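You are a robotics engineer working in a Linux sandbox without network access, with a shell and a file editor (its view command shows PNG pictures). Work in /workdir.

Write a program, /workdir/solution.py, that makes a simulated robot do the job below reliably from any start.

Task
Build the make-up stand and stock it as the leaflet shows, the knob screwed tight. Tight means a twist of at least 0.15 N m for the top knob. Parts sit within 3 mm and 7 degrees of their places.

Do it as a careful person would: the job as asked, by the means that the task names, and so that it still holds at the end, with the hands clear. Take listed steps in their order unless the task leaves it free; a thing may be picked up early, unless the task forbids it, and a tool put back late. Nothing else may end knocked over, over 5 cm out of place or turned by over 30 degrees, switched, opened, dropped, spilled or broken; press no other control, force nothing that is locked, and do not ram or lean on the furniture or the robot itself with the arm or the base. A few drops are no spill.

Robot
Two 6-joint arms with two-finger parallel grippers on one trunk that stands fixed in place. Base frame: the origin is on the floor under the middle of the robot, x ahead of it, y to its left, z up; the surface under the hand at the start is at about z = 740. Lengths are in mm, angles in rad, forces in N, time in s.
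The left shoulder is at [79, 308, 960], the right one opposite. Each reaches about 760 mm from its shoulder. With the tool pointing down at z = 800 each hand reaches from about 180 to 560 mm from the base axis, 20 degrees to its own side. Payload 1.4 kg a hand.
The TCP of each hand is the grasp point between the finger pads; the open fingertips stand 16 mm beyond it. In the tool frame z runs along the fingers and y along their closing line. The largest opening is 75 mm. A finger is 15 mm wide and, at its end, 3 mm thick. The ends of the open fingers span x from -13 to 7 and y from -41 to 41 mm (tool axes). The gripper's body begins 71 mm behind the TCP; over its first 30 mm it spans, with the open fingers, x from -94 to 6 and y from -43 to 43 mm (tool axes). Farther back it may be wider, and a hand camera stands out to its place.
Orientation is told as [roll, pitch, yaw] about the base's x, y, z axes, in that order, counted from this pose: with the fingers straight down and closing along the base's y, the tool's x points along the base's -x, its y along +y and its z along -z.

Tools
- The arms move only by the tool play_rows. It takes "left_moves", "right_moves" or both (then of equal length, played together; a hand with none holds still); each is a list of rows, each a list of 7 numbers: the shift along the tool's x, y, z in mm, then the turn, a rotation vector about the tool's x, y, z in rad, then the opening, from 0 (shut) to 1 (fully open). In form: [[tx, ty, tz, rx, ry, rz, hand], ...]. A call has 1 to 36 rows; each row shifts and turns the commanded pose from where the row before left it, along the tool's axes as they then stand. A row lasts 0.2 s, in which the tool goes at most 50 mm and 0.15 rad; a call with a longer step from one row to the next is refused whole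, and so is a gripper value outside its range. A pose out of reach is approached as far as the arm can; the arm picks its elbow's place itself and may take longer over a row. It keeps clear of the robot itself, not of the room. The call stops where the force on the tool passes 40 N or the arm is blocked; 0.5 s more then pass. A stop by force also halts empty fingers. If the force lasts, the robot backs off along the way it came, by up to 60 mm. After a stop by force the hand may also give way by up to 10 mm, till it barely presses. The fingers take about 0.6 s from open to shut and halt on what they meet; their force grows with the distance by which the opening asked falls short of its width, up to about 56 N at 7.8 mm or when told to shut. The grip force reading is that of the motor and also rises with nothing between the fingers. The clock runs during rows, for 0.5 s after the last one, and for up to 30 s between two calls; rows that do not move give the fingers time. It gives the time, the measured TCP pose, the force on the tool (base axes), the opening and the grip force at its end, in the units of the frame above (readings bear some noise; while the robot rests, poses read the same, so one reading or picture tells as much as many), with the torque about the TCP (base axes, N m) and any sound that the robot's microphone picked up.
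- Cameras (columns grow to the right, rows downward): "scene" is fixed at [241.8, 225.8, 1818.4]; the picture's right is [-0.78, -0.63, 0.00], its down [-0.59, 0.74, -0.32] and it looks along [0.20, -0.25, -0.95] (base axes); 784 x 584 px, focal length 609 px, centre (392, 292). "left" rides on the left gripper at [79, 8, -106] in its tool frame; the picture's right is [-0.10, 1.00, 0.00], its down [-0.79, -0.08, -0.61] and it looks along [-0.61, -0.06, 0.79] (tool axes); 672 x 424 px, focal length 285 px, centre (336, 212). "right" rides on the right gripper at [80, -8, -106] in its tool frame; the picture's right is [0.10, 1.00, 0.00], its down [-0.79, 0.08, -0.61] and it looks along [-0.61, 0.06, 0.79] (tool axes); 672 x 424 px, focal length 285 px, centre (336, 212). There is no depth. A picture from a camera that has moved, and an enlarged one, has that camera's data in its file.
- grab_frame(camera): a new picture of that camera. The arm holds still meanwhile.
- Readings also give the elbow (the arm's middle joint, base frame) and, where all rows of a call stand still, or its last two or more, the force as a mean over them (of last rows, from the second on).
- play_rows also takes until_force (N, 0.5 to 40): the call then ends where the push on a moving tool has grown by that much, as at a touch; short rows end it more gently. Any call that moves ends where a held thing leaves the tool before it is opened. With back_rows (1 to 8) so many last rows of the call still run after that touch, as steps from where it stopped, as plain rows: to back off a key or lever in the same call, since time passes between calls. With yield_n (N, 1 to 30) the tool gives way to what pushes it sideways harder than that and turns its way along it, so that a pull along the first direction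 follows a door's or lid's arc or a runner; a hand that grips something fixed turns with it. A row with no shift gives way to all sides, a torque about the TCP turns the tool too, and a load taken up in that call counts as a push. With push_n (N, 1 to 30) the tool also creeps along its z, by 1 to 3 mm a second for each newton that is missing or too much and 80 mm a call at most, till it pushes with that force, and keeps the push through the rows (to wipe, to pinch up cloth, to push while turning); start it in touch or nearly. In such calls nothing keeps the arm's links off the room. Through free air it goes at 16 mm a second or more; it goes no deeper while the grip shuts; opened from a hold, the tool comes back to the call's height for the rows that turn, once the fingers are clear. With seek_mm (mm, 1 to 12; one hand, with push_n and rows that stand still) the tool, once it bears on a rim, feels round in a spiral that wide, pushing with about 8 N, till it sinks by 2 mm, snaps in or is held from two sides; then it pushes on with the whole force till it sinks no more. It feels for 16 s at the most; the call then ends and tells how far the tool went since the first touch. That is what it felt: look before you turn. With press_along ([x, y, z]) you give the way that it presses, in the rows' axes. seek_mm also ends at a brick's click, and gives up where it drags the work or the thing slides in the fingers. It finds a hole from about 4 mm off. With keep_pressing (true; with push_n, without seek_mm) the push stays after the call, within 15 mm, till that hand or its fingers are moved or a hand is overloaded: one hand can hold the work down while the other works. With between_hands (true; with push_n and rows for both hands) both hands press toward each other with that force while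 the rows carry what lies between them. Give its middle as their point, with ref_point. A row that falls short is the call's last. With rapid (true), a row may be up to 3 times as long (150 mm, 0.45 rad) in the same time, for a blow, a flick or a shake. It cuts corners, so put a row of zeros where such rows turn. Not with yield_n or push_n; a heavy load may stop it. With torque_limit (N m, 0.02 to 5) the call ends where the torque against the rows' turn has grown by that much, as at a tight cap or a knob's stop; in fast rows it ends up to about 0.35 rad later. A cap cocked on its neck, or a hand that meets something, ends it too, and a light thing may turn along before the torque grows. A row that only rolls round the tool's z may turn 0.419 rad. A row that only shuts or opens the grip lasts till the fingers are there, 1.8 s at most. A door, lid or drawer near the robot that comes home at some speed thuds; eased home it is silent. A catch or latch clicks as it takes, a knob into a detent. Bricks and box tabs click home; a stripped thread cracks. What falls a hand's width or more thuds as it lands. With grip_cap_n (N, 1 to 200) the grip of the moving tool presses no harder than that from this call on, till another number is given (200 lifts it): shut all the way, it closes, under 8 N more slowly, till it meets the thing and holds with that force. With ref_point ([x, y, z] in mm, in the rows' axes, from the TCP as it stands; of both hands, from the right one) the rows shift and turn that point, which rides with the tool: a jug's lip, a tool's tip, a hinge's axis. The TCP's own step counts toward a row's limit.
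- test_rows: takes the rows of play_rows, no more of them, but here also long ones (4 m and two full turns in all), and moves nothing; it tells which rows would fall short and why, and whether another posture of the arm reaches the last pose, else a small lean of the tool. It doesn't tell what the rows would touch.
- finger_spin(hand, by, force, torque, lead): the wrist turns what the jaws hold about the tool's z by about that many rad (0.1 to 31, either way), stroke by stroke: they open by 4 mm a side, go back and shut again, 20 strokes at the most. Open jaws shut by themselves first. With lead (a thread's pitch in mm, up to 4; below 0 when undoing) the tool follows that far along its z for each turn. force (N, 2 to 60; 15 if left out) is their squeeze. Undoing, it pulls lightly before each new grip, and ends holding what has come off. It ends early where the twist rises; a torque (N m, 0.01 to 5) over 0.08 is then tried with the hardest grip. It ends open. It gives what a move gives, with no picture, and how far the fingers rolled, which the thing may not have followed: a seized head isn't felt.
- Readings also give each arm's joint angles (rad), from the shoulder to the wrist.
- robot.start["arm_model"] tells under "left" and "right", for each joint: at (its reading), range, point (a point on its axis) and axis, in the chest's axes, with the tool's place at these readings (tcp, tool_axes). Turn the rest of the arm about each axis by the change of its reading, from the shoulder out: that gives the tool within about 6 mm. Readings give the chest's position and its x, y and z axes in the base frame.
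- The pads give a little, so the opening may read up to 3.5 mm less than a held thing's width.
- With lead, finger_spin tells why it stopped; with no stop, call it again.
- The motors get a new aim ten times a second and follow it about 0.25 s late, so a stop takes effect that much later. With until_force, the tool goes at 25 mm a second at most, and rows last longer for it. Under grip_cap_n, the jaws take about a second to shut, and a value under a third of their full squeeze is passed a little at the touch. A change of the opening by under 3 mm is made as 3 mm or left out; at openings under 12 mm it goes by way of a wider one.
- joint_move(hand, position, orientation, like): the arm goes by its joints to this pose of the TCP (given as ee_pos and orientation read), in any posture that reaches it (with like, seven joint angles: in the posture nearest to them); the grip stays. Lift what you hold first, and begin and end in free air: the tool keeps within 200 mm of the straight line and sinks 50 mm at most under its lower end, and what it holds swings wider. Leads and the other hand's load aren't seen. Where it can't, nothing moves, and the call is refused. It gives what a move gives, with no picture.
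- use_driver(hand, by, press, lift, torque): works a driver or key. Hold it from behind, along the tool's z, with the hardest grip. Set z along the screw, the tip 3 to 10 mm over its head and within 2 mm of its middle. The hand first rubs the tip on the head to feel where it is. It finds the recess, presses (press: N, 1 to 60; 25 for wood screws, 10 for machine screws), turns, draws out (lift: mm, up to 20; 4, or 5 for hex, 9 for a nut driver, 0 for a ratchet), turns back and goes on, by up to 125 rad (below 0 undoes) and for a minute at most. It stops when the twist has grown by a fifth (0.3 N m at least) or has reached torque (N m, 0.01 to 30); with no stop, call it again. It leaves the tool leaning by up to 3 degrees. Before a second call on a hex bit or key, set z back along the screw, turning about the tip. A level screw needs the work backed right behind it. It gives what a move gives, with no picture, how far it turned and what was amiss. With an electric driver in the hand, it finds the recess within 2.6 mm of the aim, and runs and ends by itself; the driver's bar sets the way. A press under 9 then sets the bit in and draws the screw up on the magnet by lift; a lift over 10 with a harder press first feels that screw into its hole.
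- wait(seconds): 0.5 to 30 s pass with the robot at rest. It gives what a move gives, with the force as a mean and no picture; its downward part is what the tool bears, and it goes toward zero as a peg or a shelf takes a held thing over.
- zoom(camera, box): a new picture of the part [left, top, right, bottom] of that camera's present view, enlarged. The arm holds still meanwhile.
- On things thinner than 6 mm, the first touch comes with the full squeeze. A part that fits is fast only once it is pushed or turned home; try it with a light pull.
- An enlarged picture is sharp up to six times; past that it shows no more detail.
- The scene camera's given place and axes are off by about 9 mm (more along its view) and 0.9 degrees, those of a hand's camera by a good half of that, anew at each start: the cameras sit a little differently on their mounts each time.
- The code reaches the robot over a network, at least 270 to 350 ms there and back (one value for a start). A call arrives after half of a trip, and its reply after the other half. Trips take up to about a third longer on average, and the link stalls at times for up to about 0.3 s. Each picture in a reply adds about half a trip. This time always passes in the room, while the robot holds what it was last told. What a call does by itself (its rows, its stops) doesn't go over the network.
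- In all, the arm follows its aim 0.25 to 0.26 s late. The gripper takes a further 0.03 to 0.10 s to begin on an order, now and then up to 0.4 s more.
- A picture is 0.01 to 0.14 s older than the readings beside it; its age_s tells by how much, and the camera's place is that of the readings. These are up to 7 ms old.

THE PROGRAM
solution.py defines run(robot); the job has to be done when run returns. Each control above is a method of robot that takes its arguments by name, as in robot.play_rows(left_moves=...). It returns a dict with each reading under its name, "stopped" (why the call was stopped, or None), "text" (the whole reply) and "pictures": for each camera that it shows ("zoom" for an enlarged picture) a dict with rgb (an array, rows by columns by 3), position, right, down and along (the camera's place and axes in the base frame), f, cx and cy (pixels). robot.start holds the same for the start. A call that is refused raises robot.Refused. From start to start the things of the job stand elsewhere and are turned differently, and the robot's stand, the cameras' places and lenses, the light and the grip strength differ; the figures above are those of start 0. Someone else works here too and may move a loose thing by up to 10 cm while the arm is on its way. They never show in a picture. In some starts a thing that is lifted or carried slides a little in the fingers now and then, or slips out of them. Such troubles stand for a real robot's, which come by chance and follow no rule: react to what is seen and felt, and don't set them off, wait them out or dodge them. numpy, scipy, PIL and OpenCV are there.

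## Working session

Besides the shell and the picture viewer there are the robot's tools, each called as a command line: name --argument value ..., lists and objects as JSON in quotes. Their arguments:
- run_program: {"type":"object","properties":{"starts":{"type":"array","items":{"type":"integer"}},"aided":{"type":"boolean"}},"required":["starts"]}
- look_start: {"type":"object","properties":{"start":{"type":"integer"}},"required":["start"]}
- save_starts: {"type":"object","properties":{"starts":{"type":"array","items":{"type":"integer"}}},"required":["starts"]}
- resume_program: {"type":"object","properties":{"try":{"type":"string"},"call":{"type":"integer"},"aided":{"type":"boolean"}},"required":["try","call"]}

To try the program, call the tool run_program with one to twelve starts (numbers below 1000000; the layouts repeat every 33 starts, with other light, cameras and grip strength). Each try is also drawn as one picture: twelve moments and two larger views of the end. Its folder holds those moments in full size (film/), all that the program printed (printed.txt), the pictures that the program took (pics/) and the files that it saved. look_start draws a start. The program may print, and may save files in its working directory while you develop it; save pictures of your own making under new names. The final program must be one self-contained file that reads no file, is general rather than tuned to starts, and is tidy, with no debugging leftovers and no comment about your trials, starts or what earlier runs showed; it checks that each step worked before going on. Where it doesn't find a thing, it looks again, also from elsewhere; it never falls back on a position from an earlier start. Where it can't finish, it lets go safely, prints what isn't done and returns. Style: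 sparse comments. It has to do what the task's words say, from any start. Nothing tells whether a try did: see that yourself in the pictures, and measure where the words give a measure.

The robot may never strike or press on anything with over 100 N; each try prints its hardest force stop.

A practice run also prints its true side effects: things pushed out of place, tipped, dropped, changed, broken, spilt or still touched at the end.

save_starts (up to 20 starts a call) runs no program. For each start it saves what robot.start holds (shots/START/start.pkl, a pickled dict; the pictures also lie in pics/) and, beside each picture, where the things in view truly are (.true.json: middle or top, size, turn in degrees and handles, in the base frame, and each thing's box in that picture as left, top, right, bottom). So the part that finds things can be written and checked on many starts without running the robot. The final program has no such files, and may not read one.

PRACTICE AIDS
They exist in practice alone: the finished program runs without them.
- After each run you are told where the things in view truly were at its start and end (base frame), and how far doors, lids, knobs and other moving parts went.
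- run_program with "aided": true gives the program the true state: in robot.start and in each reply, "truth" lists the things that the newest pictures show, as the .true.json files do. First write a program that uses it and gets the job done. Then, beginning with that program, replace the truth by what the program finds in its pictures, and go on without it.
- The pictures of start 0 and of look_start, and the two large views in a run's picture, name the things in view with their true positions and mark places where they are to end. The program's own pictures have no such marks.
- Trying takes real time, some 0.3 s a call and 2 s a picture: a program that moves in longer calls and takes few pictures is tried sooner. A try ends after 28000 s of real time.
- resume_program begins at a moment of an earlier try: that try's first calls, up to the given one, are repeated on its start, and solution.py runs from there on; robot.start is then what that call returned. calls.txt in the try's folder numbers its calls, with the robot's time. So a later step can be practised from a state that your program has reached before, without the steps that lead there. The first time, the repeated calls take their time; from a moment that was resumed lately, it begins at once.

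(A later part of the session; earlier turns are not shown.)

```bash
cd /workdir; cat src/kin.py src/vis.py
```

```text
from collections import namedtuple

import numpy as np
from scipy.spatial.transform import Rotation as Rot

DOWN = np.diag([-1.0, 1.0, -1.0])
UP = np.array([0.0, 0.0, 1.0])
SIDE = {"left": 1.0, "right": -1.0}
DEG = np.pi / 180


def about(axis, a):
    i, j = (axis + 1) % 3, (axis + 2) % 3
    R = np.zeros(np.shape(a) + (3, 3))
    R[..., axis, axis] = 1
    R[..., i, i] = R[..., j, j] = np.cos(a)
    R[..., j, i] = np.sin(a)
    R[..., i, j] = -R[..., j, i]
    return R


def rx(a):
    return about(0, a)


def ry(a):
    return about(1, a)


def rz(a):
    return about(2, a)


def pose(R=None, p=(0, 0, 0)):
    R = np.eye(3) if R is None else R
    T = np.zeros(np.broadcast_shapes(R.shape[:-2], np.shape(p)[:-1]) + (4, 4))
    T[..., :3, :3], T[..., :3, 3], T[..., 3, 3] = R, p, 1
    return T


def inv(T):
    R = np.swapaxes(T[..., :3, :3], -1, -2)
    return pose(R, -(R @ T[..., :3, 3:])[..., 0])


def apply(T, pts):
    if T.ndim == 2:
        return np.asarray(pts, float) @ T[:3, :3].T + T[:3, 3]
    return np.asarray(pts, float) @ np.swapaxes(T[..., :3, :3], -1, -2) + T[..., None, :3, 3]


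def expm(v):
    return Rot.from_rotvec(np.array(v)).as_matrix()


def logm(R):
    return Rot.from_matrix(R).as_rotvec()


def nudge(T, x):
    x = np.asarray(x, float)
    return T @ pose(expm(x[..., 3:]), x[..., :3])


def offset(A, B):
    D = inv(A) @ B
    return np.concatenate([D[..., :3, 3], logm(D[..., :3, :3])], -1)


def adjoint(T):
    """Turns a twist in T's own axes into the same motion in its parent's."""
    R = T[:3, :3]
    return np.block([[R, np.cross(T[:3, 3], R.T).T], [np.zeros((3, 3)), R]])


def raised(T, height):
    return pose(None, np.multiply.outer(height, UP)) @ T


def heading(T):
    return np.arctan2(T[..., 1, 0], T[..., 0, 0])


def tilt(T):
    return np.arccos(np.clip(T[..., 2, 2], -1, 1))


def norm(v):
    return np.linalg.norm(v, axis=-1)


def wrap(a, period=2 * np.pi):
    return (a + period / 2) % period - period / 2


def tool_axes(yaw, lean):
    """Fingers leaning forward by lean from straight down, closing along a level line."""
    return rz(yaw) @ ry(-np.asarray(lean)) @ DOWN


def read_pose(reply, hand):
    r, p, y = reply[hand + "_orientation"]
    return pose(rz(y) @ ry(p) @ rx(r) @ DOWN, reply[hand + "_ee_pos"])


LOW = np.array([-2.58, -1.535, 0.035, -1.535, 0.035, -2.059])
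HIGH = np.array([3.01, 2.059, 3.054, 1.535, 3.106, 2.059])
UPPER, FORE, WRIST, HAND, OFFSET = 264.0, np.hypot(245.0, 60.0), 74.0, 166.25, 44.0
CRANK = np.arctan2(60.0, 245.0)


def shoulder(hand):
    return np.array([60, 300 * SIDE[hand], 960])


def forward(hand, q):
    """Frames of the six joints' links and of the tool."""
    s, q = SIDE[hand], np.moveaxis(np.asarray(q), -1, 0)
    T1 = pose(rz(-s * q[0]), shoulder(hand))
    T2 = T1 @ pose(ry(q[1]), (20, 0, 0))
    T3 = T2 @ pose(ry(q[2] - np.pi / 2), (0, 0, UPPER))
    T4 = T3 @ pose(ry(q[3]), (245, 0, 60))
    T5 = T4 @ pose(rz(s * (q[4] - np.pi / 2)), (WRIST, 0, 0))
    T6 = T5 @ pose(rx(-s * q[5]))
    return [T1, T2, T3, T4, T5, T6, T6 @ pose(ry(np.pi / 2), (HAND, 0, -OFFSET))]


def solve(hand, T):
    """Joint angles for tool poses (elbow up) and their least distance from a limit; below 0 is out of reach."""
    s = SIDE[hand]
    w = T[..., :3, 3] - HAND * T[..., :3, 2] - OFFSET * T[..., :3, 0] - shoulder(hand)
    turn = np.arctan2(w[..., 1], w[..., 0])
    R = rz(-turn) @ T[..., :3, :3]
    swing = np.arcsin(np.clip(R[..., 1, 2], -1, 1))
    pitch = np.arctan2(-R[..., 2, 2], R[..., 0, 2])
    roll = rz(-swing) @ ry(-pitch) @ R @ ry(-np.pi / 2)
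    a = norm(w[..., :2]) - 20 - WRIST * np.cos(pitch)
    b = w[..., 2] + WRIST * np.sin(pitch)
    d = np.hypot(a, b)
    bend = np.arccos(np.clip((d * d - UPPER ** 2 - FORE ** 2) / (2 * UPPER * FORE), -1, 1))
    q1 = np.arctan2(a, b) - np.arctan2(FORE * np.sin(bend), UPPER + FORE * np.cos(bend))
    q2 = bend + CRANK
    q = np.stack([-s * turn, q1, q2, pitch - q1 - q2 + np.pi / 2, np.pi / 2 + s * swing,
                  -s * np.arctan2(roll[..., 2, 1], roll[..., 1, 1])], -1)
    return q, np.minimum(np.minimum(q - LOW, HIGH - q).min(-1) - 0.07, (UPPER + FORE - d) / 100)
from functools import cached_property, lru_cache
from itertools import permutations

import cv2
import numpy as np
from kin import *

CHANNELS = {"light": (1 / 3, 1 / 3, 1 / 3), "green": (-1, 2, -1), "red": (1.2, -1.2, 0), "gold": (0.6, 0.6, -1.2)}
NAMES = list(CHANNELS)
CUBE = np.array([(x, y, z) for x in (-1, 1) for y in (-1, 1) for z in (-1, 1)], float)
# Ranges of brightness, red over green and green over blue.
TINTS = {"white": ((1.15, 9), (-0.1, 0.1), (-0.1, 0.1)), "pink": ((0.25, 9), (0.09, 0.6), (-0.1, 0.16)),
         "red": ((0, 1.2), (0.5, 9), (-0.2, 0.18)), "navy": ((0, 0.6), (-0.25, 0.15), (-9, -0.05)),
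         "gold": ((0.2, 9), (0.04, 0.45), (0.17, 9)), "green": ((0.15, 9), (-9, -0.07), (0.03, 9))}


class View:
    """One picture with its lens; T is the camera's given pose, mask marks what the robot hides."""

    def __init__(self, pic, white=None):
        self.rgb = np.asarray(pic["rgb"])
        self.h, self.w = self.rgb.shape[:2]
        self.f = float(pic["f"])
        self.c = np.array([pic["cx"], pic["cy"]], float) - 0.5
        axes = np.array([pic["right"], pic["down"], pic["along"]], float).T
        self.T = pose(Rot.from_matrix(axes).as_matrix(), pic["position"])
        self.mask = np.zeros((self.h, self.w), np.uint8)
        img = self.rgb.astype(np.float32)
        if white is None:
            px = img[::4, ::4].reshape(-1, 3)
            px = px[px.sum(1) >= np.median(px.sum(1))]
            white = np.median(px / (px.mean(1, keepdims=True) + 1), 0) + 1e-3
        self.white = white
        self.img = img / np.float32(white)
        small = cv2.resize(self.img.mean(2), None, fx=0.125, fy=0.125, interpolation=cv2.INTER_AREA)
        self.level = cv2.resize(cv2.GaussianBlur(small, (0, 0), 2.5), (self.w, self.h)) + 10
        self.grey = np.median(small) + 1
        self.cache = {}

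    def project(self, pts):
        pts = np.asarray(pts, float)
        return pts[..., :2] / np.maximum(pts[..., 2:], 1.0) * self.f + self.c

    def ray(self, uv):
        uv = np.asarray(uv, float)
        return np.concatenate([(uv - self.c) / self.f, np.ones(uv.shape[:-1] + (1,))], -1)

    def shows(self, pts, margin=3, masked=True):
        u, v = self.project(pts).T
        ok = (pts[:, 2] > 15) & (u > margin) & (v > margin) & (u < self.w - 1 - margin) & (v < self.h - 1 - margin)
        if masked:
            ok[ok] = self.mask[v[ok].round().astype(int), u[ok].round().astype(int)] == 0
        return ok

    def cover(self, pts, grow):
        """Masks the hull of these points, widened by grow mm."""
        pts = pts[pts[:, 2] > 10]
        if len(pts) > 2:
            hull = cv2.convexHull(np.clip(self.project(pts), -9000, 9000).astype(np.int32))
            cv2.fillConvexPoly(self.mask, hull, 1)
            cv2.polylines(self.mask, [hull], True, 1, int(2 * grow * self.f / np.median(pts[:, 2])) + 3)

    def blot(self, pts, radii):
        for (u, v), z, r in zip(np.clip(self.project(pts), -9000, 9000), pts[:, 2], radii):
            if z > r + 5:
                cv2.circle(self.mask, (int(u), int(v)), int(r * self.f / z) + 1, 1, -1)

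    def slopes(self, k, blur):
        if (k, blur) not in self.cache:
            img = cv2.GaussianBlur(self.img @ np.float32(CHANNELS[NAMES[k]]), (0, 0), blur)
            self.cache[k, blur] = cv2.merge(
                [cv2.Sobel(img, cv2.CV_32F, *d) * (blur * 2.5 / 8) / self.level for d in ((1, 0), (0, 1))])
        return self.cache[k, blur]


def sample(img, uv):
    uv = uv.astype(np.float32)
    return cv2.remap(img, uv[..., 0], uv[..., 1], cv2.INTER_LINEAR, borderMode=cv2.BORDER_CONSTANT)


def table(n, *cols):
    return np.hstack([np.broadcast_to(np.atleast_2d(c), (n, np.atleast_2d(c).shape[1])) for c in cols]).astype(float)


class Shape:
    """Solids, and edges across which a colour channel falls (sign 1), rises (-1) or just changes (0)."""

    def __init__(self, channel="light", sign=1, period=None, soft=0.0):
        self.tubes, self.boxes, self.flanks = [], [], []
        self.marks, self.corners = np.zeros((0, 11)), np.zeros((0, 15))
        self.period, self.soft, self.rough, self.patches = period, soft, None, []
        self.ink(channel, sign)

    def ink(self, channel, sign=1):
        self.pen = (NAMES.index(channel), sign)

    def edge(self, pts, along, out, face, fillet):
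        """With a second face, the edge counts only where it forms the outline."""
        if face is None:
            self.marks = np.vstack([self.marks, table(len(pts), pts, along, out, self.pen)])
        else:
            self.corners = np.vstack([self.corners, table(len(pts), pts, along, out, self.pen, face, fillet)])

    def circle(self, r, z, out=1, face=None, fillet=0.0, at=(0, 0), n=None):
        n = n or int(np.clip(r * 1.5, 24, 90))
        a = (np.arange(n) + 0.5) * 2 * np.pi / n
        u = np.c_[np.cos(a), np.sin(a), 0 * a]
        self.edge(u * r + (*at, z), np.cross(UP, u), u * out if np.isscalar(out) else out + 1e-3 * u,
                  face and face * UP, fillet)

    def line(self, a, b, out, n=5, face=None, fillet=0.0):
        a, b = np.asarray(a, float), np.asarray(b, float)
        t = np.linspace(0.12, 0.88, n)[:, None]
        self.edge(a + t * (b - a), (b - a) / norm(b - a), out, face, fillet)

    def square(self, half, z, out=1):
        for k in range(4):
            R = rz(k * np.pi / 2)
            self.line(R @ (half, -half, z), R @ (half, half, z), R[:, 0] * out, 7)

    def tube(self, r, z0, z1, bore=0.0, at=(0, 0)):
        self.tubes.append((*at, z0, z1, r, bore))

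    def cup(self, r, z, bore, at=(0, 0)):
        self.tube(r, 0, z, bore, at)
        self.circle(r, z, at=at)
        self.circle(bore, z, -1, at=at)

    def drum(self, r, z0, z1, foot=None, head=None, n=10):
        """A round solid with its flanks, and the outline of each end for which a fillet is given."""
        self.tube(r, z0, z1)
        self.flanks.append((z0 + 0.12 * (z1 - z0), z1 - 0.12 * (z1 - z0), r, self.pen, n))
        for z, face, fillet in ((z0, -1, foot), (z1, 1, head)):
            if fillet is not None:
                self.circle(r, z, face=face, fillet=fillet, n=max(28, int(r * 1.5)))

    def box(self, middle, half, R=None):
        self.boxes.append((pose(R, middle), np.asarray(half, float)))

    def block(self, middle, half, fillet=0.0, gap=5.0, foot=True):
        """A box with its outline."""
        self.box(middle, half)
        E = np.eye(3)
        for i, j, k in ((0, 1, 2), (1, 2, 0), (2, 0, 1)):
            for a, b in ((1, 1), (1, -1), (-1, 1), (-1, -1)):
                p = middle + a * half[j] * E[j] + b * half[k] * E[k]
                if foot or p[2] >= middle[2]:
                    self.line(p - half[i] * E[i], p + half[i] * E[i], a * E[j], max(3, int(2 * half[i] / gap + 0.3)),
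                              b * E[k], fillet)

    def patch(self, tint, r, z0, z1=None):
        """Colour of a round side from z0 to z1, or of a level top at z0."""
        u = rz(np.arange(16) * np.pi / 8)[:, :, 0]
        if z1 is None:
            self.patches.append((tint, np.vstack([u * r, u * r / 2]) + z0 * UP, np.tile(UP, (32, 1))))
        else:
            self.patches.append((tint, np.vstack([u * r + z * UP for z in np.linspace(z0, z1, 4)]), np.tile(u, (4, 1))))

    @cached_property
    def bounds(self):
        """Radius and height of an upright cylinder that holds the solids."""
        rims = [(np.hypot(x, y) + r, z1) for x, y, _, z1, r, _ in self.tubes]
        for T, half in self.boxes:
            rims += [(np.hypot(x, y), z) for x, y, z in apply(T, CUBE * half)]
        return np.max(rims, 0)

    @cached_property
    def skin(self):
        pts = np.vstack([self.marks[:, :3], self.corners[:, :3]])
        pts = pts[np.linspace(0, len(pts) - 1, 50).astype(int)]
        return np.vstack([pts, pts * (1, 1, 0)])

    def outline(self, eye):
        """Rows of point, direction, outward, channel and sign as seen from eye, and which of them exist."""
        C = self.corners
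        a, b, fillet = C[:, 6:9], C[:, 11:14], C[:, 14:]
        n = np.cross(C[:, 3:6], eye - C[:, :3] + fillet * (a + b))
        n *= np.sign((n * (a + b)).sum(1, keepdims=True)) / (norm(n)[:, None] + 1e-9)
        rows = [self.marks, np.c_[C[:, :3] + fillet * (n - a - b), C[:, 3:6], n, C[:, 9:11]]]
        for z0, z1, r, pen, count in self.flanks:
            for side in (-1, 1):
                turn = np.arctan2(eye[1], eye[0]) + side * np.arccos(min(r / (np.hypot(*eye[:2]) + 1e-9), 1.0))
                u = rz(turn)[:, 0]
                rows.append(table(count, u * r + np.linspace(z0, z1, count)[:, None] * UP, UP, u, pen))
        E = np.vstack(rows)
        real = np.ones(len(E), bool)
        real[len(self.marks):][:len(C)] = np.minimum((n * a).sum(1), (n * b).sum(1)) > 0
        return E, real

    def hides(self, pts, eye, grow=0.0):
        d = eye - pts
        length = norm(d)
        d = d / length[:, None]
        d = np.where(np.abs(d) < 1e-9, 1e-9, d)
        hit = np.zeros(len(pts), bool)
        for T, half in self.boxes:
            p, v = (pts - T[:3, 3]) @ T[:3, :3], d @ T[:3, :3] + 1e-12
            a, b = (-half - grow - p) / v, (half + grow - p) / v
            hit |= np.minimum(np.maximum(a, b).min(1), length) - np.maximum(np.minimum(a, b).max(1), 0) > 0.4
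        flat = d[:, 0] ** 2 + d[:, 1] ** 2
        for x, y, z0, z1, r, bore in self.tubes:
            p = pts[:, :2] - (x, y)
            mid = -(p * d[:, :2]).sum(1) / flat
            miss = (p * p).sum(1) - mid ** 2 * flat
            a, b = (z0 - grow - pts[:, 2]) / d[:, 2], (z1 + grow - pts[:, 2]) / d[:, 2]
            lo, hi = np.maximum(np.minimum(a, b), 0), np.minimum(np.maximum(a, b), length)

            def chord(radius):
                w = np.sqrt(np.maximum(radius ** 2 - miss, 0) / flat)
                return np.maximum(np.minimum(hi, mid + w) - np.maximum(lo, mid - w), 0)

            hit |= chord(r + grow - 0.15) - (chord(bore - grow) if bore else 0) > 0.4
        return hit

    def distance(self, pts):
        """Signed distance from the solids."""
        best = np.full(len(pts), np.inf)
        gaps = [np.abs((pts - T[:3, 3]) @ T[:3, :3]) - half for T, half in self.boxes]
        for x, y, z0, z1, r, bore in self.tubes:
            rho = np.hypot(pts[:, 0] - x, pts[:, 1] - y)
            gaps.append(np.c_[np.maximum(rho - r, bore - rho if bore else -r), np.maximum(z0 - pts[:, 2], pts[:, 2] - z1)])
        for g in gaps:
            best = np.minimum(best, norm(np.maximum(g, 0)) + np.minimum(g.max(1), 0))
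        return best


def seen_edges(view, shape, T, screens=()):
    """Edges of a shape at T (camera axes) that nothing hides."""
    eye = inv(T)[:3, 3]
    E, real = shape.outline(eye)
    E = E[real & view.shows(apply(T, E[:, :3]))]
    E = E[~shape.hides(E[:, :3], eye, -shape.soft)]
    for other, U, grow in screens:
        if len(E):
            E = E[~other.hides(apply(inv(U) @ T, E[:, :3]), inv(U)[:3, 3], grow)]
    return E


def colour(view, shape, T, screens=()):
    """How well the picture shows the shape's colours, from 0 to 1."""
    eye, shares = inv(T)[:3, 3], []
    for tint, pts, out in shape.patches:
        P = apply(T, pts)
        ok = view.shows(P) & (((eye - pts) * out).sum(1) > 0.25 * norm(eye - pts)) & ~shape.hides(pts, eye, -1.0)
        for other, U, grow in screens:
            ok &= ~other.hides(apply(inv(U), P), inv(U)[:3, 3], grow)
        if ok.sum() >= 4:
            r, g, b = sample(view.img, view.project(P[ok])[:, None])[:, 0].T
            mean = (r + g + b) / 3
            values = (mean / view.grey, (r - g) / (mean + 8), (g - b) / (mean + 8))
            shares.append(np.all([(lo < v) & (v < hi) for v, (lo, hi) in zip(values, TINTS[tint])], 0).mean())
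    return np.mean(shares) if shares else 0.5 if shape.patches else 1.0


def in_picture(view, E, T):
    P = apply(T, E[:, :3])
    uv = view.project(P)
    along = view.project(P + 0.1 * E[:, 3:6] @ T[:3, :3].T) - uv
    out = view.project(P + 0.1 * E[:, 6:9] @ T[:3, :3].T) - uv
    n = np.c_[-along[:, 1], along[:, 0]] / (norm(along)[:, None] + 1e-9)
    return P, uv, n * np.where((n * out).sum(1) < 0, -1, 1)[:, None]


def strength(view, E, n, uv, blur):
    """How much each edge shows at the pixels uv (edges by trials), from 0 to 1."""
    out = np.zeros(uv.shape[:2], np.float32)
    for k in np.unique(E[:, 9]).astype(int):
        m = E[:, 9] == k
        g = sample(view.slopes(k, blur), uv[m])
        nx, ny, sign = (a.astype(np.float32)[:, None] for a in (n[m, 0], n[m, 1], E[m, 10]))
        fall = -(g[..., 0] * nx + g[..., 1] * ny)
        fall = np.where(sign == 0, np.abs(fall), np.maximum(fall * sign, 0))
        fall *= (fall ** 2 / (g[..., 0] ** 2 + g[..., 1] ** 2 + 1e-6)) ** 2
        out[m] = fall / (fall + 0.12)
    return out


def match(view, E, T, reach, blur):
    """For each edge the offset of the best nearby step in the picture along its normal, and its weight."""
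    P, uv, n = in_picture(view, E, T)
    step = blur * 0.7
    s = np.arange(-np.ceil(reach / step) - 1, np.ceil(reach / step) + 2) * step
    g = strength(view, E, n, uv[:, None] + n[:, None] * s[:, None], blur)
    a, b, c = g[:, :-2], g[:, 1:-1], g[:, 2:]
    peak = np.where((b >= a) & (b > c), b, 0) * np.exp(-(s[1:-1] / reach) ** 2)
    i, k = np.arange(len(E)), peak.argmax(1)
    a, b, c = a[i, k], b[i, k], c[i, k]
    off = s[1:-1][k] + step * np.clip(0.5 * (a - c) / np.minimum(a - 2 * b + c, -1e-9), -0.5, 0.5)
    return P, uv, n, off, np.where(peak[i, k] > 0.05, b, 0)


def pixel_rates(view, pts, T, n):
    """Pixels along n by which points of a shape move for each unit of its twist."""
    P = apply(T, pts)
    J = np.c_[n, -(n * P[:, :2]).sum(1) / P[:, 2]] * (view.f / P[:, 2:]) @ T[:3, :3]
    return np.c_[J, np.cross(pts, J)]


Fit = namedtuple("Fit", "T quality count info")


def fit(view, shape, T, prior, spread, screens=(), reaches=(5, 3, 2, 2)):
    """Pose of a shape (camera axes) from its edges; spread is the prior's covariance. All edges may lie a bit outward."""
    W = np.zeros((7, 7))
    W[:6, :6], W[6, 6] = np.linalg.inv(spread), (0.25 + 0.1 * view.f / T[2, 3]) ** -2
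    swell = 0.0
    for reach in reaches:
        E = seen_edges(view, shape, T, screens)
        if not len(E):
            return Fit(T, 0.0, 0, np.zeros((6, 6)))
        P, uv, n, off, w = match(view, E, T, reach, 1.0 if reach <= 4 else 1.6)
        goal = uv + n * off[:, None]
        for _ in range(3):
            r = ((goal - view.project(apply(T, E[:, :3]))) * n).sum(1) - swell
            J = np.c_[pixel_rates(view, E[:, :3], T, n), np.ones(len(E))]
            k = w / (1 + (r / (0.4 * reach)) ** 2) ** 2 / (0.4 * reach) ** 2
            H = J.T @ (J * k[:, None]) + W
            step = np.linalg.solve(H, J.T @ (k * r) + W @ np.r_[offset(T, prior), -swell])
            T, swell = nudge(T, step[:6]), swell + step[6]
    good = (np.abs(r) < 1.2 + 0.15 * view.f / P[:, 2]) & (w > 0.15)
    return Fit(T, good.mean(), len(good), (H - W)[:6, :6] - np.outer(H[6, :6], H[6, :6]) / H[6, 6])


def search(view, shape, poses, reach, screens=(), step=2.0, most=200):
    """Slides each pose over the picture by up to reach pixels; gives (score, pose), best first."""
    s = np.arange(-np.ceil(reach / step), np.ceil(reach / step) + 1) * step
    shifts = np.stack(np.meshgrid(s, s), -1).reshape(-1, 2)
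    results = []
    for T in poses:
        E = seen_edges(view, shape, T, screens)
        if len(E) < 8:
            continue
        E = E[np.linspace(0, len(E) - 1, min(len(E), most)).astype(int)]
        P, uv, n = in_picture(view, E, T)
        score = strength(view, E, n, uv[:, None] + shifts, max(1.0, 0.6 * step)).sum(0) / (len(E) + 6)
        k = score.argmax()
        centre = P.mean(0)
        moved = T.copy()
        moved[:3, 3] += view.ray(view.project(centre) + shifts[k]) * centre[2] - centre
        results.append((float(score[k]), moved))
    return sorted(results, key=lambda r: -r[0])


def register(view, shape, prior, spread, screens=(), grain=2.0):
    """Fits a shape after trying out the shifts, and the two other motions, that its spread allows."""
    E = seen_edges(view, shape, prior, screens)
    if len(E) < 10:
        return Fit(prior, 0.0, 0, np.zeros((6, 6)))
    values, axes = np.linalg.eigh(spread)
    L = axes * np.sqrt(np.maximum(values, 0))
    _, _, n = in_picture(view, E, prior)
    du, dv = (pixel_rates(view, E[:, :3], prior, np.tile(e, (len(E), 1))) @ L for e in np.eye(2))
    reach = 3 * max(norm(du.mean(0)), norm(dv.mean(0)))
    _, sizes, ways = np.linalg.svd((n[:, :1] * (du - du.mean(0)) + n[:, 1:] * (dv - dv.mean(0))) / np.sqrt(len(E)), False)
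    counts = np.minimum((2.5 * sizes[:2] / (1.5 * grain) + 0.3).astype(int), (8, 2))
    starts = [prior]
    if reach > 4 or counts.any():
        grid = np.stack(np.meshgrid(*(np.arange(-k, k + 1) * 2.5 / (k + 0.5) for k in counts)), -1).reshape(-1, 2)
        found = search(view, shape, nudge(prior, grid @ ways[:2] @ L.T), min(reach, 120), screens, max(grain, reach / 22))
        starts = [T for score, T in found[:3] if score > 0.85 * found[0][0]] or starts
    fits = [fit(view, shape, T, prior, spread, screens, (7, 5, 3, 2, 2) if reach > 20 else (5, 3, 2, 2)) for T in starts]
    return max(fits, key=lambda f: f.quality - 0.004 * surprise(offset(prior, f.T), spread))


def surprise(x, spread):
    return x @ np.linalg.solve(spread, x)


def scan(view, shape, camera, low, high, z, yaws=(0.0,), step=2.0, most=90):
    """Tries a shape all over a level rectangle; gives (score, pose in the world), best first."""
    V, results = inv(camera), []
    blocks = [(np.asarray(low, float), np.asarray(high, float))]
    while blocks:
        low, high = blocks.pop()
        middle = np.r_[(low + high) / 2, z]
        far = norm(middle - camera[:3, 3])
        k = (high - low).argmax()
        if high[k] - low[k] > max(0.16 * far, 30):
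            blocks += [(low, np.where(np.arange(2) == k, middle[:2], high)), (np.where(np.arange(2) == k, middle[:2], low), high)]
            continue
        pitch = max(step * far / view.f, 2.0)
        xs, ys = (np.arange(a + pitch / 2, b + pitch / 2, pitch) for a, b in zip(low, high))
        grid = np.stack(np.meshgrid(xs, ys, [z], indexing="ij"), -1).reshape(-1, 3)
        shifts = ((grid - middle) @ V[:3, :3].T).astype(np.float32)
        for yaw in yaws:
            T = V @ pose(rz(yaw), middle)
            E, real = shape.outline(inv(T)[:3, 3])
            E = E[real & (apply(T, E[:, :3])[:, 2] > 20)]
            E = E[~shape.hides(E[:, :3], inv(T)[:3, 3], -shape.soft)]
            if len(E) < 8 or not view.shows(apply(T, E[:, :3]), -60, False).any():
                continue
            E = E[np.linspace(0, len(E) - 1, min(len(E), most)).astype(int)]
            P, _, n = in_picture(view, E, T)
            uv = view.project(P[:, None] + shifts)
            clear = sample(1 - view.mask, uv)
            score = (strength(view, E, n, uv, min(round(0.6 * pitch * view.f / far, 0), 3.0)) * clear).sum(0) / (0.7 * clear.sum(0) + 0.3 * len(E))
            score = score.reshape(len(xs), len(ys)).astype(np.float32)
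            peaks = np.flatnonzero(score >= cv2.dilate(score, np.ones((7, 7), np.uint8)))
            for i in peaks[np.argsort(-score.flat[peaks])][:4]:
                results.append((float(score.flat[i]), pose(rz(yaw), grid[i])))
    return sorted(results, key=lambda r: -r[0])
```

```bash
cd /workdir; cat src/shapes.py src/arm.py src/rig.py solution.py
```

```text
from vis import *

TABLE = 740.0
QUARTER = np.pi / 2


def large_tier(detail=True):
    s = Shape(period=QUARTER if detail else None)
    s.tube(88, 0, 4)
    s.cup(88, 20, 84)
    if not detail:
        return s
    s.rough = large_tier(False)
    s.box((0, 0, 10), (13, 13, 10))
    s.square(12.8, 20.3)
    s.square(6.4, 20.3, -1)
    for k in range(4):
        R = rz(k * QUARTER)
        s.cup(23.1, 9, 20.15, (R @ rz(np.pi / 4) @ (56, 0, 0))[:2])
        for a, b in ((13, 26.2), (67.7, 84)):
            for side in (-1, 1):
                s.box(R @ ((a + b) / 2, side * 4.7, 9), ((b - a) / 2, 1.8, 9), R)
                s.line(R @ (a, side * 6.6, 20.4), R @ (b, side * 6.6, 20.4), R[:, 1] * side, 4)
                s.line(R @ (a, side * 2.9, 17.9), R @ (b, side * 2.9, 17.9), -R[:, 1] * side, 4)
    return s


def small_tier(detail=True):
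    s = Shape(period=QUARTER if detail else None)
    s.tube(73, 0, 4)
    s.circle(73, 4)
    if not detail:
        return s
    s.rough = small_tier(False)
    s.box((0, 0, 13), (14, 14, 13))
    s.square(13.9, 26)
    s.square(6.3, 26, -1)
    for k in range(8):
        r, bore = (14.3, 11.0) if k % 2 else (17.85, 14.5)
        s.cup(r, 17.5, bore, (rz(k * np.pi / 4) @ (53, 0, 0))[:2])
    return s


def base(detail=True):
    s = Shape("light", 0, QUARTER if detail else None, soft=0.6)
    s.drum(65, 0, 12, foot=1, head=1, n=3)
    s.ink("gold")
    s.drum(3.9, 118, 132, head=1, n=6)
    s.patch("gold", 6, 25, 110)
    if detail:
        s.rough = base(False)
        s.block(np.array((0, 0, 65)), (5.8, 5.8, 53), 0.5, 3)
    else:
        s.drum(7, 12, 118, n=40)
    return s


def jar():
    s = Shape("red", soft=1)
    s.drum(19.3, 0, 24.3, foot=2)
    s.circle(19.6, 24.3, UP)
    s.ink("light")
    s.drum(19.55, 24.3, 38, head=2, n=5)
    s.circle(18.9, 37.6, n=20)
    s.patch("white", 15, 38)
    s.patch("pink", 19.3, 6, 20)
    return s


def varnish():
    s = Shape("red", soft=1)
    s.drum(13.3, 0, 34, foot=2, head=3)
    s.circle(8.3, 35.4, UP)
    s.ink("light", 0)
    s.drum(8.2, 34, 68, head=1, n=7)
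    s.patch("white", 5, 68)
    s.patch("red", 13.3, 18, 31)
    s.patch("red", 11.5, 34.5)
    return s


def lipstick():
    s = Shape("light", -1, soft=1)
    s.drum(10.05, 0, 72, foot=1, head=1.5, n=18)
    s.ink("gold")
    s.circle(10.2, 23.1, -UP)
    s.circle(10.2, 28.9, UP)
    s.patch("navy", 10, 36, 66)
    s.patch("navy", 7, 72)
    return s


def knob():
    s = Shape("gold", soft=1)
    s.drum(10.7, 0, 17, foot=0.5, n=6)
    s.drum(14.2, 17, 30, head=2.5, n=6)
    s.patch("gold", 14.2, 19, 27)
    s.patch("gold", 10, 30)
    return s


def panel():
    s = Shape("green", period=np.pi, soft=0.6)
    s.block(38 * UP, (34.55, 2.4, 38), 1)
    return s


RACK_SLOTS = [pose(None, (0, 38 * (k - 1.5), 8)) for k in range(4)]


@lru_cache
def rack(full=()):
    s = Shape("gold", period=np.pi, soft=0.6)
    s.block(4 * UP, (29.8, 70, 4), 0.5)
    for slot in RACK_SLOTS:
        s.ink("light", 0)
        for side in (-1, 1):
            s.box(slot[:3, 3] + (0, side * 6.1, 3), (30, 2.7, 11))
            for y, out in ((3.4, -1), (8.8, 1)):
                s.line(*apply(slot, [(-30, side * y, 14), (30, side * y, 14)]), (0, side * out, 0), 6)
    s.ink("green")
    for k in full:
        s.block(RACK_SLOTS[k][:3, 3] + 38 * UP, (34.55, 2.4, 38), 1, foot=False)
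    return s


def leaflet():
    s = Shape("light", 1, 2 * np.pi)
    R = ry(0.455)
    s.box(R @ (10, 0, 152), (10, 208, 156), R)
    s.line((0, -270, 0), (0, 270, 0), -R[:, 2], 40)
    s.ink("light", 0)
    for side in (-1, 1):
        s.line(R @ (0, side * 204, -30), R @ (0, side * 204, 330), (0, side, 0), 25)
    return s


SHAPES = {"large tier": large_tier(), "small tier": small_tier(), "base": base(), "jar": jar(), "varnish": varnish(),
          "lipstick": lipstick(), "knob": knob(), "panel": panel(), "rack": rack(), "leaflet": leaflet()}

# One finger, along the tool's z: thickness, and x of the back edge. The front edge stays near x = 7.
FINGER_Z = np.array([-66, -50, -40, -30, -22, -15, -8, 0, 7, 13, 16.0])
FINGER_THICK = np.array([26, 20.56, 16.54, 12.47, 9.21, 6.36, 5.08, 3.75, 2.55, 1.6, 1.5])
FINGER_BACK = np.array([-94, -64, -51, -42.4, -36, -30.4, -24.8, -18.45, -12.3, -7, -4.0])


def finger_outline(gap):
    s = Shape("light", -1)
    for side in (-1, 1):
        front = np.c_[7.2 - 0.012 * FINGER_Z, side * (gap / 2 + FINGER_THICK), FINGER_Z][1:-1]
        back = np.c_[FINGER_BACK, side * (gap / 2 + np.maximum(-FINGER_Z, 0) / 26), FINGER_Z][3:-1]
        for pts, out in ((front, (0, side, 0)), (back, (-1, 0, 0))):
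            for a, b in zip(pts, pts[1:]):
                s.line(a, b, out, 4)
        s.line((4.6, side * (gap / 2 + 0.3), 16), (4.6, side * (gap / 2 + 1.3), 16), UP, 6)
    return s


def finger_hulls(gap):
    """Convex pieces of the gripper as its own camera sees it."""
    hulls = [np.array([(x, y, z) for x in (8, -90) for y in (-45, 45) for z in (-58, -100)], float)]
    for side in (-1, 1):
        for part in (slice(0, 6), slice(5, 11)):
            z, t, back = FINGER_Z[part], FINGER_THICK[part], FINGER_BACK[part]
            front = np.where(z > 14, 4.6, 7.5)
            hulls.append(np.vstack([np.c_[x, side * (gap / 2 + y), z] for x, y in ((front, 0 * t), (front, t), (back, 0 * t))]))
    return hulls


@lru_cache(64)
def gripper_balls(gap):
    """Rows of place and radius that fill the fingers, the gripper's body and its camera."""
    z = np.r_[16, 13, 10, 7, 4:-31:-4, -34:-67:-6]
    thick, back = np.interp(z, FINGER_Z, FINGER_THICK), np.interp(z, FINGER_Z, FINGER_BACK)
    rows = []
    for zk, t, b in zip(z, thick, back):
        for x in np.linspace(b, 7 if zk < 14 else 4.6, 3 if zk > 0 else 5):
            rows += [(x, side * (gap / 2 + y), zk, 0) for side in (-1, 1) for y in ((t,) if t < 3 else (0, t))]
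    rows += [(x, y, zk, 14) for x in np.linspace(-82, -6, 5) for y in np.linspace(-40, 40, 5) for zk in (-76, -95)]
    rows += [(x, y, -118, 9) for x in range(10, 75, 12) for y in (-6, 6)]
    rows += [(*p, 5) for p in apply(pose(ry(-0.66), (87, 0, -115)), np.mgrid[-1:2, -1:2, -1:2].reshape(3, -1).T * (8, 16, 8))]
    return np.array(rows, float)


# For each link, rows of place and radius.
LINK_BALLS = {1: [(0, 0, z, 52) for z in np.linspace(-20, UPPER, 7)],
              2: [(x, 0, min(x, 60), 44) for x in np.linspace(0, 245, 8)],
              3: [(20, 0, 20, 40), (74, 0, 55, 40), (74, 0, 0, 40)],
              5: [(30, 0, 0, 38), (60, 0, 0, 42)]}


def link_balls(frames):
    return (np.concatenate([apply(frames[k], np.array(b)[:, :3]) for k, b in LINK_BALLS.items()], -2),
            np.array([row[3] for b in LINK_BALLS.values() for row in b], float))
from contextlib import suppress

from plan import *

WRIST_FRICTION = 0.7 * DEG


class Trouble(Exception):
    pass


class Arm:
    """Moves one arm by rows; poses given to it are where the fingers are truly to be."""

    def __init__(self, world, name):
        self.world, self.robot, self.name, self.hand = world, world.robot, name, world.hands[name]
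        self.told, self.synced, self.grasp = self.hand.read, False, None
        self.gap, self.lead, self.push, self.twist = 75.0, np.zeros(6), 0.0, 0.0

    def pose(self):
        return self.hand.tool.pose()

    def reading(self, T):
        """What the joints read when the fingers truly stand at T."""
        joints = self.hand.joints
        q = solve(self.name, T @ inv(self.hand.tool.within(joints)[0]))[0]
        return 2 * q - joints.true(q)

    def command(self, T):
        q = np.clip(self.reading(T) + self.lead, LOW + 0.005, HIGH - 0.005)
        q[2] = max(q[2], CRANK + 0.06)
        return forward(self.name, q)[-1]

    def trim(self, share=1.0):
        """Makes up from now on for what the joints lag behind their command."""
        lag = solve(self.name, self.told)[0] - self.hand.joints.q
        self.lead = self.lead + share * (np.clip(lag, -0.07, 0.07) - self.lead)

    def sync(self):
        """After a stop the commanded pose is known only roughly; this sets it anew."""
        if not self.synced:
            T = self.command(self.pose())
            yaw, pitch, roll = Rot.from_matrix(T[:3, :3] @ DOWN).as_euler("ZYX")
            like = np.insert(self.hand.joints.q, 2, 0).tolist()
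            try:
                self.world.note(self.robot.joint_move(hand=self.name, position=T[:3, 3].tolist(), orientation=[roll, pitch, yaw], like=like))
                self.told, self.synced = T, True
            except self.robot.Refused:
                pass

    def play(self, steps):
        for k in range(0, len(steps), 36):
            rows = np.c_[steps[k:k + 36], np.full(len(steps[k:k + 36]), self.gap / 75)]
            try:
                reply = self.robot.play_rows(**{self.name + "_moves": rows.tolist()})
            except self.robot.Refused as refusal:
                raise Trouble(str(refusal))
            self.world.note(reply)
            self.push, self.twist = reply[self.name + "_ft_force"][2], reply[self.name + "_ft_torque"][2]
            for row in rows:
                self.told = nudge(self.told, row[:6])
            if reply["stopped"] or "would meet" in reply["text"]:
                self.told, self.synced = self.hand.read, False
                raise Trouble(reply["stopped"] or "the robot is in its own way")

    def slide(self, *targets, pace=10.0, still=0):
        """Goes straight from target to target, by at most pace mm a row."""
        poses = [self.told]
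        for T in targets:
            A, B = poses[-1], self.command(T)
            n = int(travel(np.array([A, B]))[0] / pace) + 1
            poses += list(nudge(A, np.outer(np.arange(1, n + 1) / n, offset(A, B))))
        poses = np.array(poses + poses[-1:] * still)
        self.play(offset(poses[:-1], poses[1:]))

    def withdraw(self, T, pace):
        """Goes back the way it came; the wrist sticks most, so it gets a head start."""
        self.lead[3] = WRIST_FRICTION * np.clip((self.reading(T)[3] - self.hand.joints.q[3]) / (2 * DEG), -1, 1)
        self.slide(self.pose(), T, pace=pace)

    def follow(self, way, clear):
        """Goes through postures, slowly where there is little room and toward the end."""
        steps = travel(forward(self.name, way)[-1]) + 1e-6
        left = np.cumsum(steps[::-1])[::-1]
        ticks = np.r_[0, np.cumsum(steps / np.clip(np.minimum(clear[1:] + 6, 14 + left / 3), 10, 42))]
        at = np.linspace(0, ticks[-1], int(ticks[-1]) + 2)[1:]
        self.slide(*forward(self.name, np.array([np.interp(at, ticks, q) for q in way.T]).T)[-1], pace=47, still=1)

    def grip(self, gap):
        self.gap = float(np.clip(gap, 0, 75))
        self.play(np.zeros((1, 6)))
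"""Development only: logging around the job."""
import pickle,os,time,traceback
import job as J
from job import *
from draw import overlay
np.set_printoptions(precision=1,suppress=True,linewidth=200)
NM={'jar':'night cream jar','varnish':'nail varnish bottle','lipstick':'navy lipstick','panel':'divider panel'}
F=[None];ST={'calls':0,'pics':0,'t':0,'truth':[]}
def log(*a):
    if F[0] is None: F[0]=open('log.txt','w')
    print(*a,file=F[0],flush=True)
class Proxy:
    def __init__(s,robot): s.r=robot;s.start=robot.start;s.Refused=robot.Refused
    def __getstate__(s): return {}
    def __getattr__(s,name):
        if name.startswith('__'): raise AttributeError(name)
        def call(**kw):
            ST['calls']+=1
            try: r=getattr(s.r,name)(**kw)
            except s.Refused as e: log('REFUSED',name,str(e)[:300]);raise
            ST['t']=r.get('time_s',ST['t'])
            if r.get('truth'): ST['truth']=r['truth']
            if name in('grab_frame','zoom'):
                ST['pics']+=1;ST['pic']=list(r['pictures'].values())[0]
            else:
                h=kw.get('hand') or('left' if 'left_moves' in kw else 'right');o={k:np.round(v,2) for k,v in kw.items() if not k.endswith('moves') and name!='joint_move' and k!='hand'}
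                log(f"  c{ST['calls']} t{r['time_s']:.0f} {name[:4]} {h[0]} n{len(kw.get(h+'_moves',()))}",np.array(r[h+'_ee_pos']),'F',np.array(r[h+'_ft_force']),'gap',r[h+'_finger_gap'],r[h+'_finger_force'],o or '',r['stopped'] or '',*[l for l in r['text'].split('\n') if not l.startswith(('left joints allow','right joints allow','time_s','left_','right_','chest','truth','stopped'))])
            return r
        return call
class TWorld(World):
    def view(s,camera,pic):
        v=super().view(camera,pic);v.items=[];v.notes=[];v.n=ST['pics'];v.cam=camera
        os.makedirs('snap',exist_ok=True);keep=s.lenses
        s.lenses={k:type('L',(),{})and None for k in keep}
        pickle.dump((s,camera,{k:x for k,x in pic.items()},v.white,v.grey),open(f'snap/{v.n:03d}.pkl','wb'));s.lenses=keep
        return v
    def trace(s,view,thing,*a):
        if isinstance(thing,str):
            q,tint,score,T=a
            if q>.42 and tint>.3: view.notes.append(f"?{thing[:3]}:{q:.2f}/{tint:.1f}/{score:.2f}")
            return
        shape,T,S,f,screens=a
        if f.count>=15:
            view.items.append((shape,f.T,screens));d=(view.eye.pose()[:3,:3]@(f.T-T)[:3,3])
            view.notes.append(f"{thing.kind[:3]}{'*' if isinstance(thing.parent,Frame) and not isinstance(thing.parent,Thing) else ''}:{f.quality:.2f}/{f.count}/s{surprise(offset(T,f.T),S):.0f}/d{norm(d):.1f}")
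    def flush(s,view):
        if view.notes:
            log(f'  p{view.n}',view.cam,f'f{view.f:.0f}',' '.join(view.notes));view.notes=[]
        im=overlay(view,view.items);im[view.mask>0]=im[view.mask>0]//4*3;os.makedirs('ov',exist_ok=True);cv2.imwrite(f'ov/{view.n:03d}.jpg',im)
    def look(s,view,things=None):
        r=super().look(view,things);s.flush(view);return r
    def discover(s,patches,*a):
        super().discover(patches,*a)
        for v,_,_ in patches: s.flush(v)
J.World=TWorld
def truth_of(thing):
    tr=ST['truth'];tr=tr['things'] if isinstance(tr,dict) else tr
    c=[x for x in tr if x['name']==NM.get(thing.kind,thing.kind)]
    return min(c,key=lambda x:norm(np.array(x['centre'])-thing.middle())) if c else None
class TJob(Job):
    def say(s,*w): log('##',f"c{ST['calls']} t{ST['t']:.0f}",*w)
    def mark(s):
        os.makedirs('ck',exist_ok=True);pickle.dump((s,dict(ST,pic=None)),open(f"ck/{ST['calls']}.pkl",'wb'));log('CHECKPOINT',ST['calls'],'real %.0f'%(time.time()-T0[0]))
T0=[time.time()]
def start(robot,body,resume=None):
    T0[0]=time.time();p=Proxy(robot)
    if resume:
        j,st=pickle.load(open('/workdir/runs/%s/ck/%d.pkl'%resume,'rb'));ST.update(st);j.world.robot=p
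        for a in j.arms.values(): a.robot=p
        for t in j.world.things: t.shape=SHAPES[t.kind];t.missed=getattr(t,'missed',0)
        j.tight=getattr(j,'tight',False);j.plan.failed=getattr(j.plan,'failed',[])
    else: j=TJob(p)
    try: body(j)
    except Exception: log(traceback.format_exc());print(traceback.format_exc()[-200:])
    for h in j.world.hands.values(): log(h.name,np.degrees(h.joints.x[:9]),h.tool.parent.T[:3,3])
    pickle.dump([(t.kind,t.pose()) for t in j.world.things],open('lay.pkl','wb'))
    print('missing',j.world.missing(),'seated',sum(t.seat is not None for t in j.world.things),'real %.0f'%(time.time()-T0[0]),ST['calls'],ST['pics'])
import sys;sys.path.insert(0,'/workdir/src')
from rig import *
def body(j):
    j.build();j.finish()
def run(robot): start(robot,body)
```

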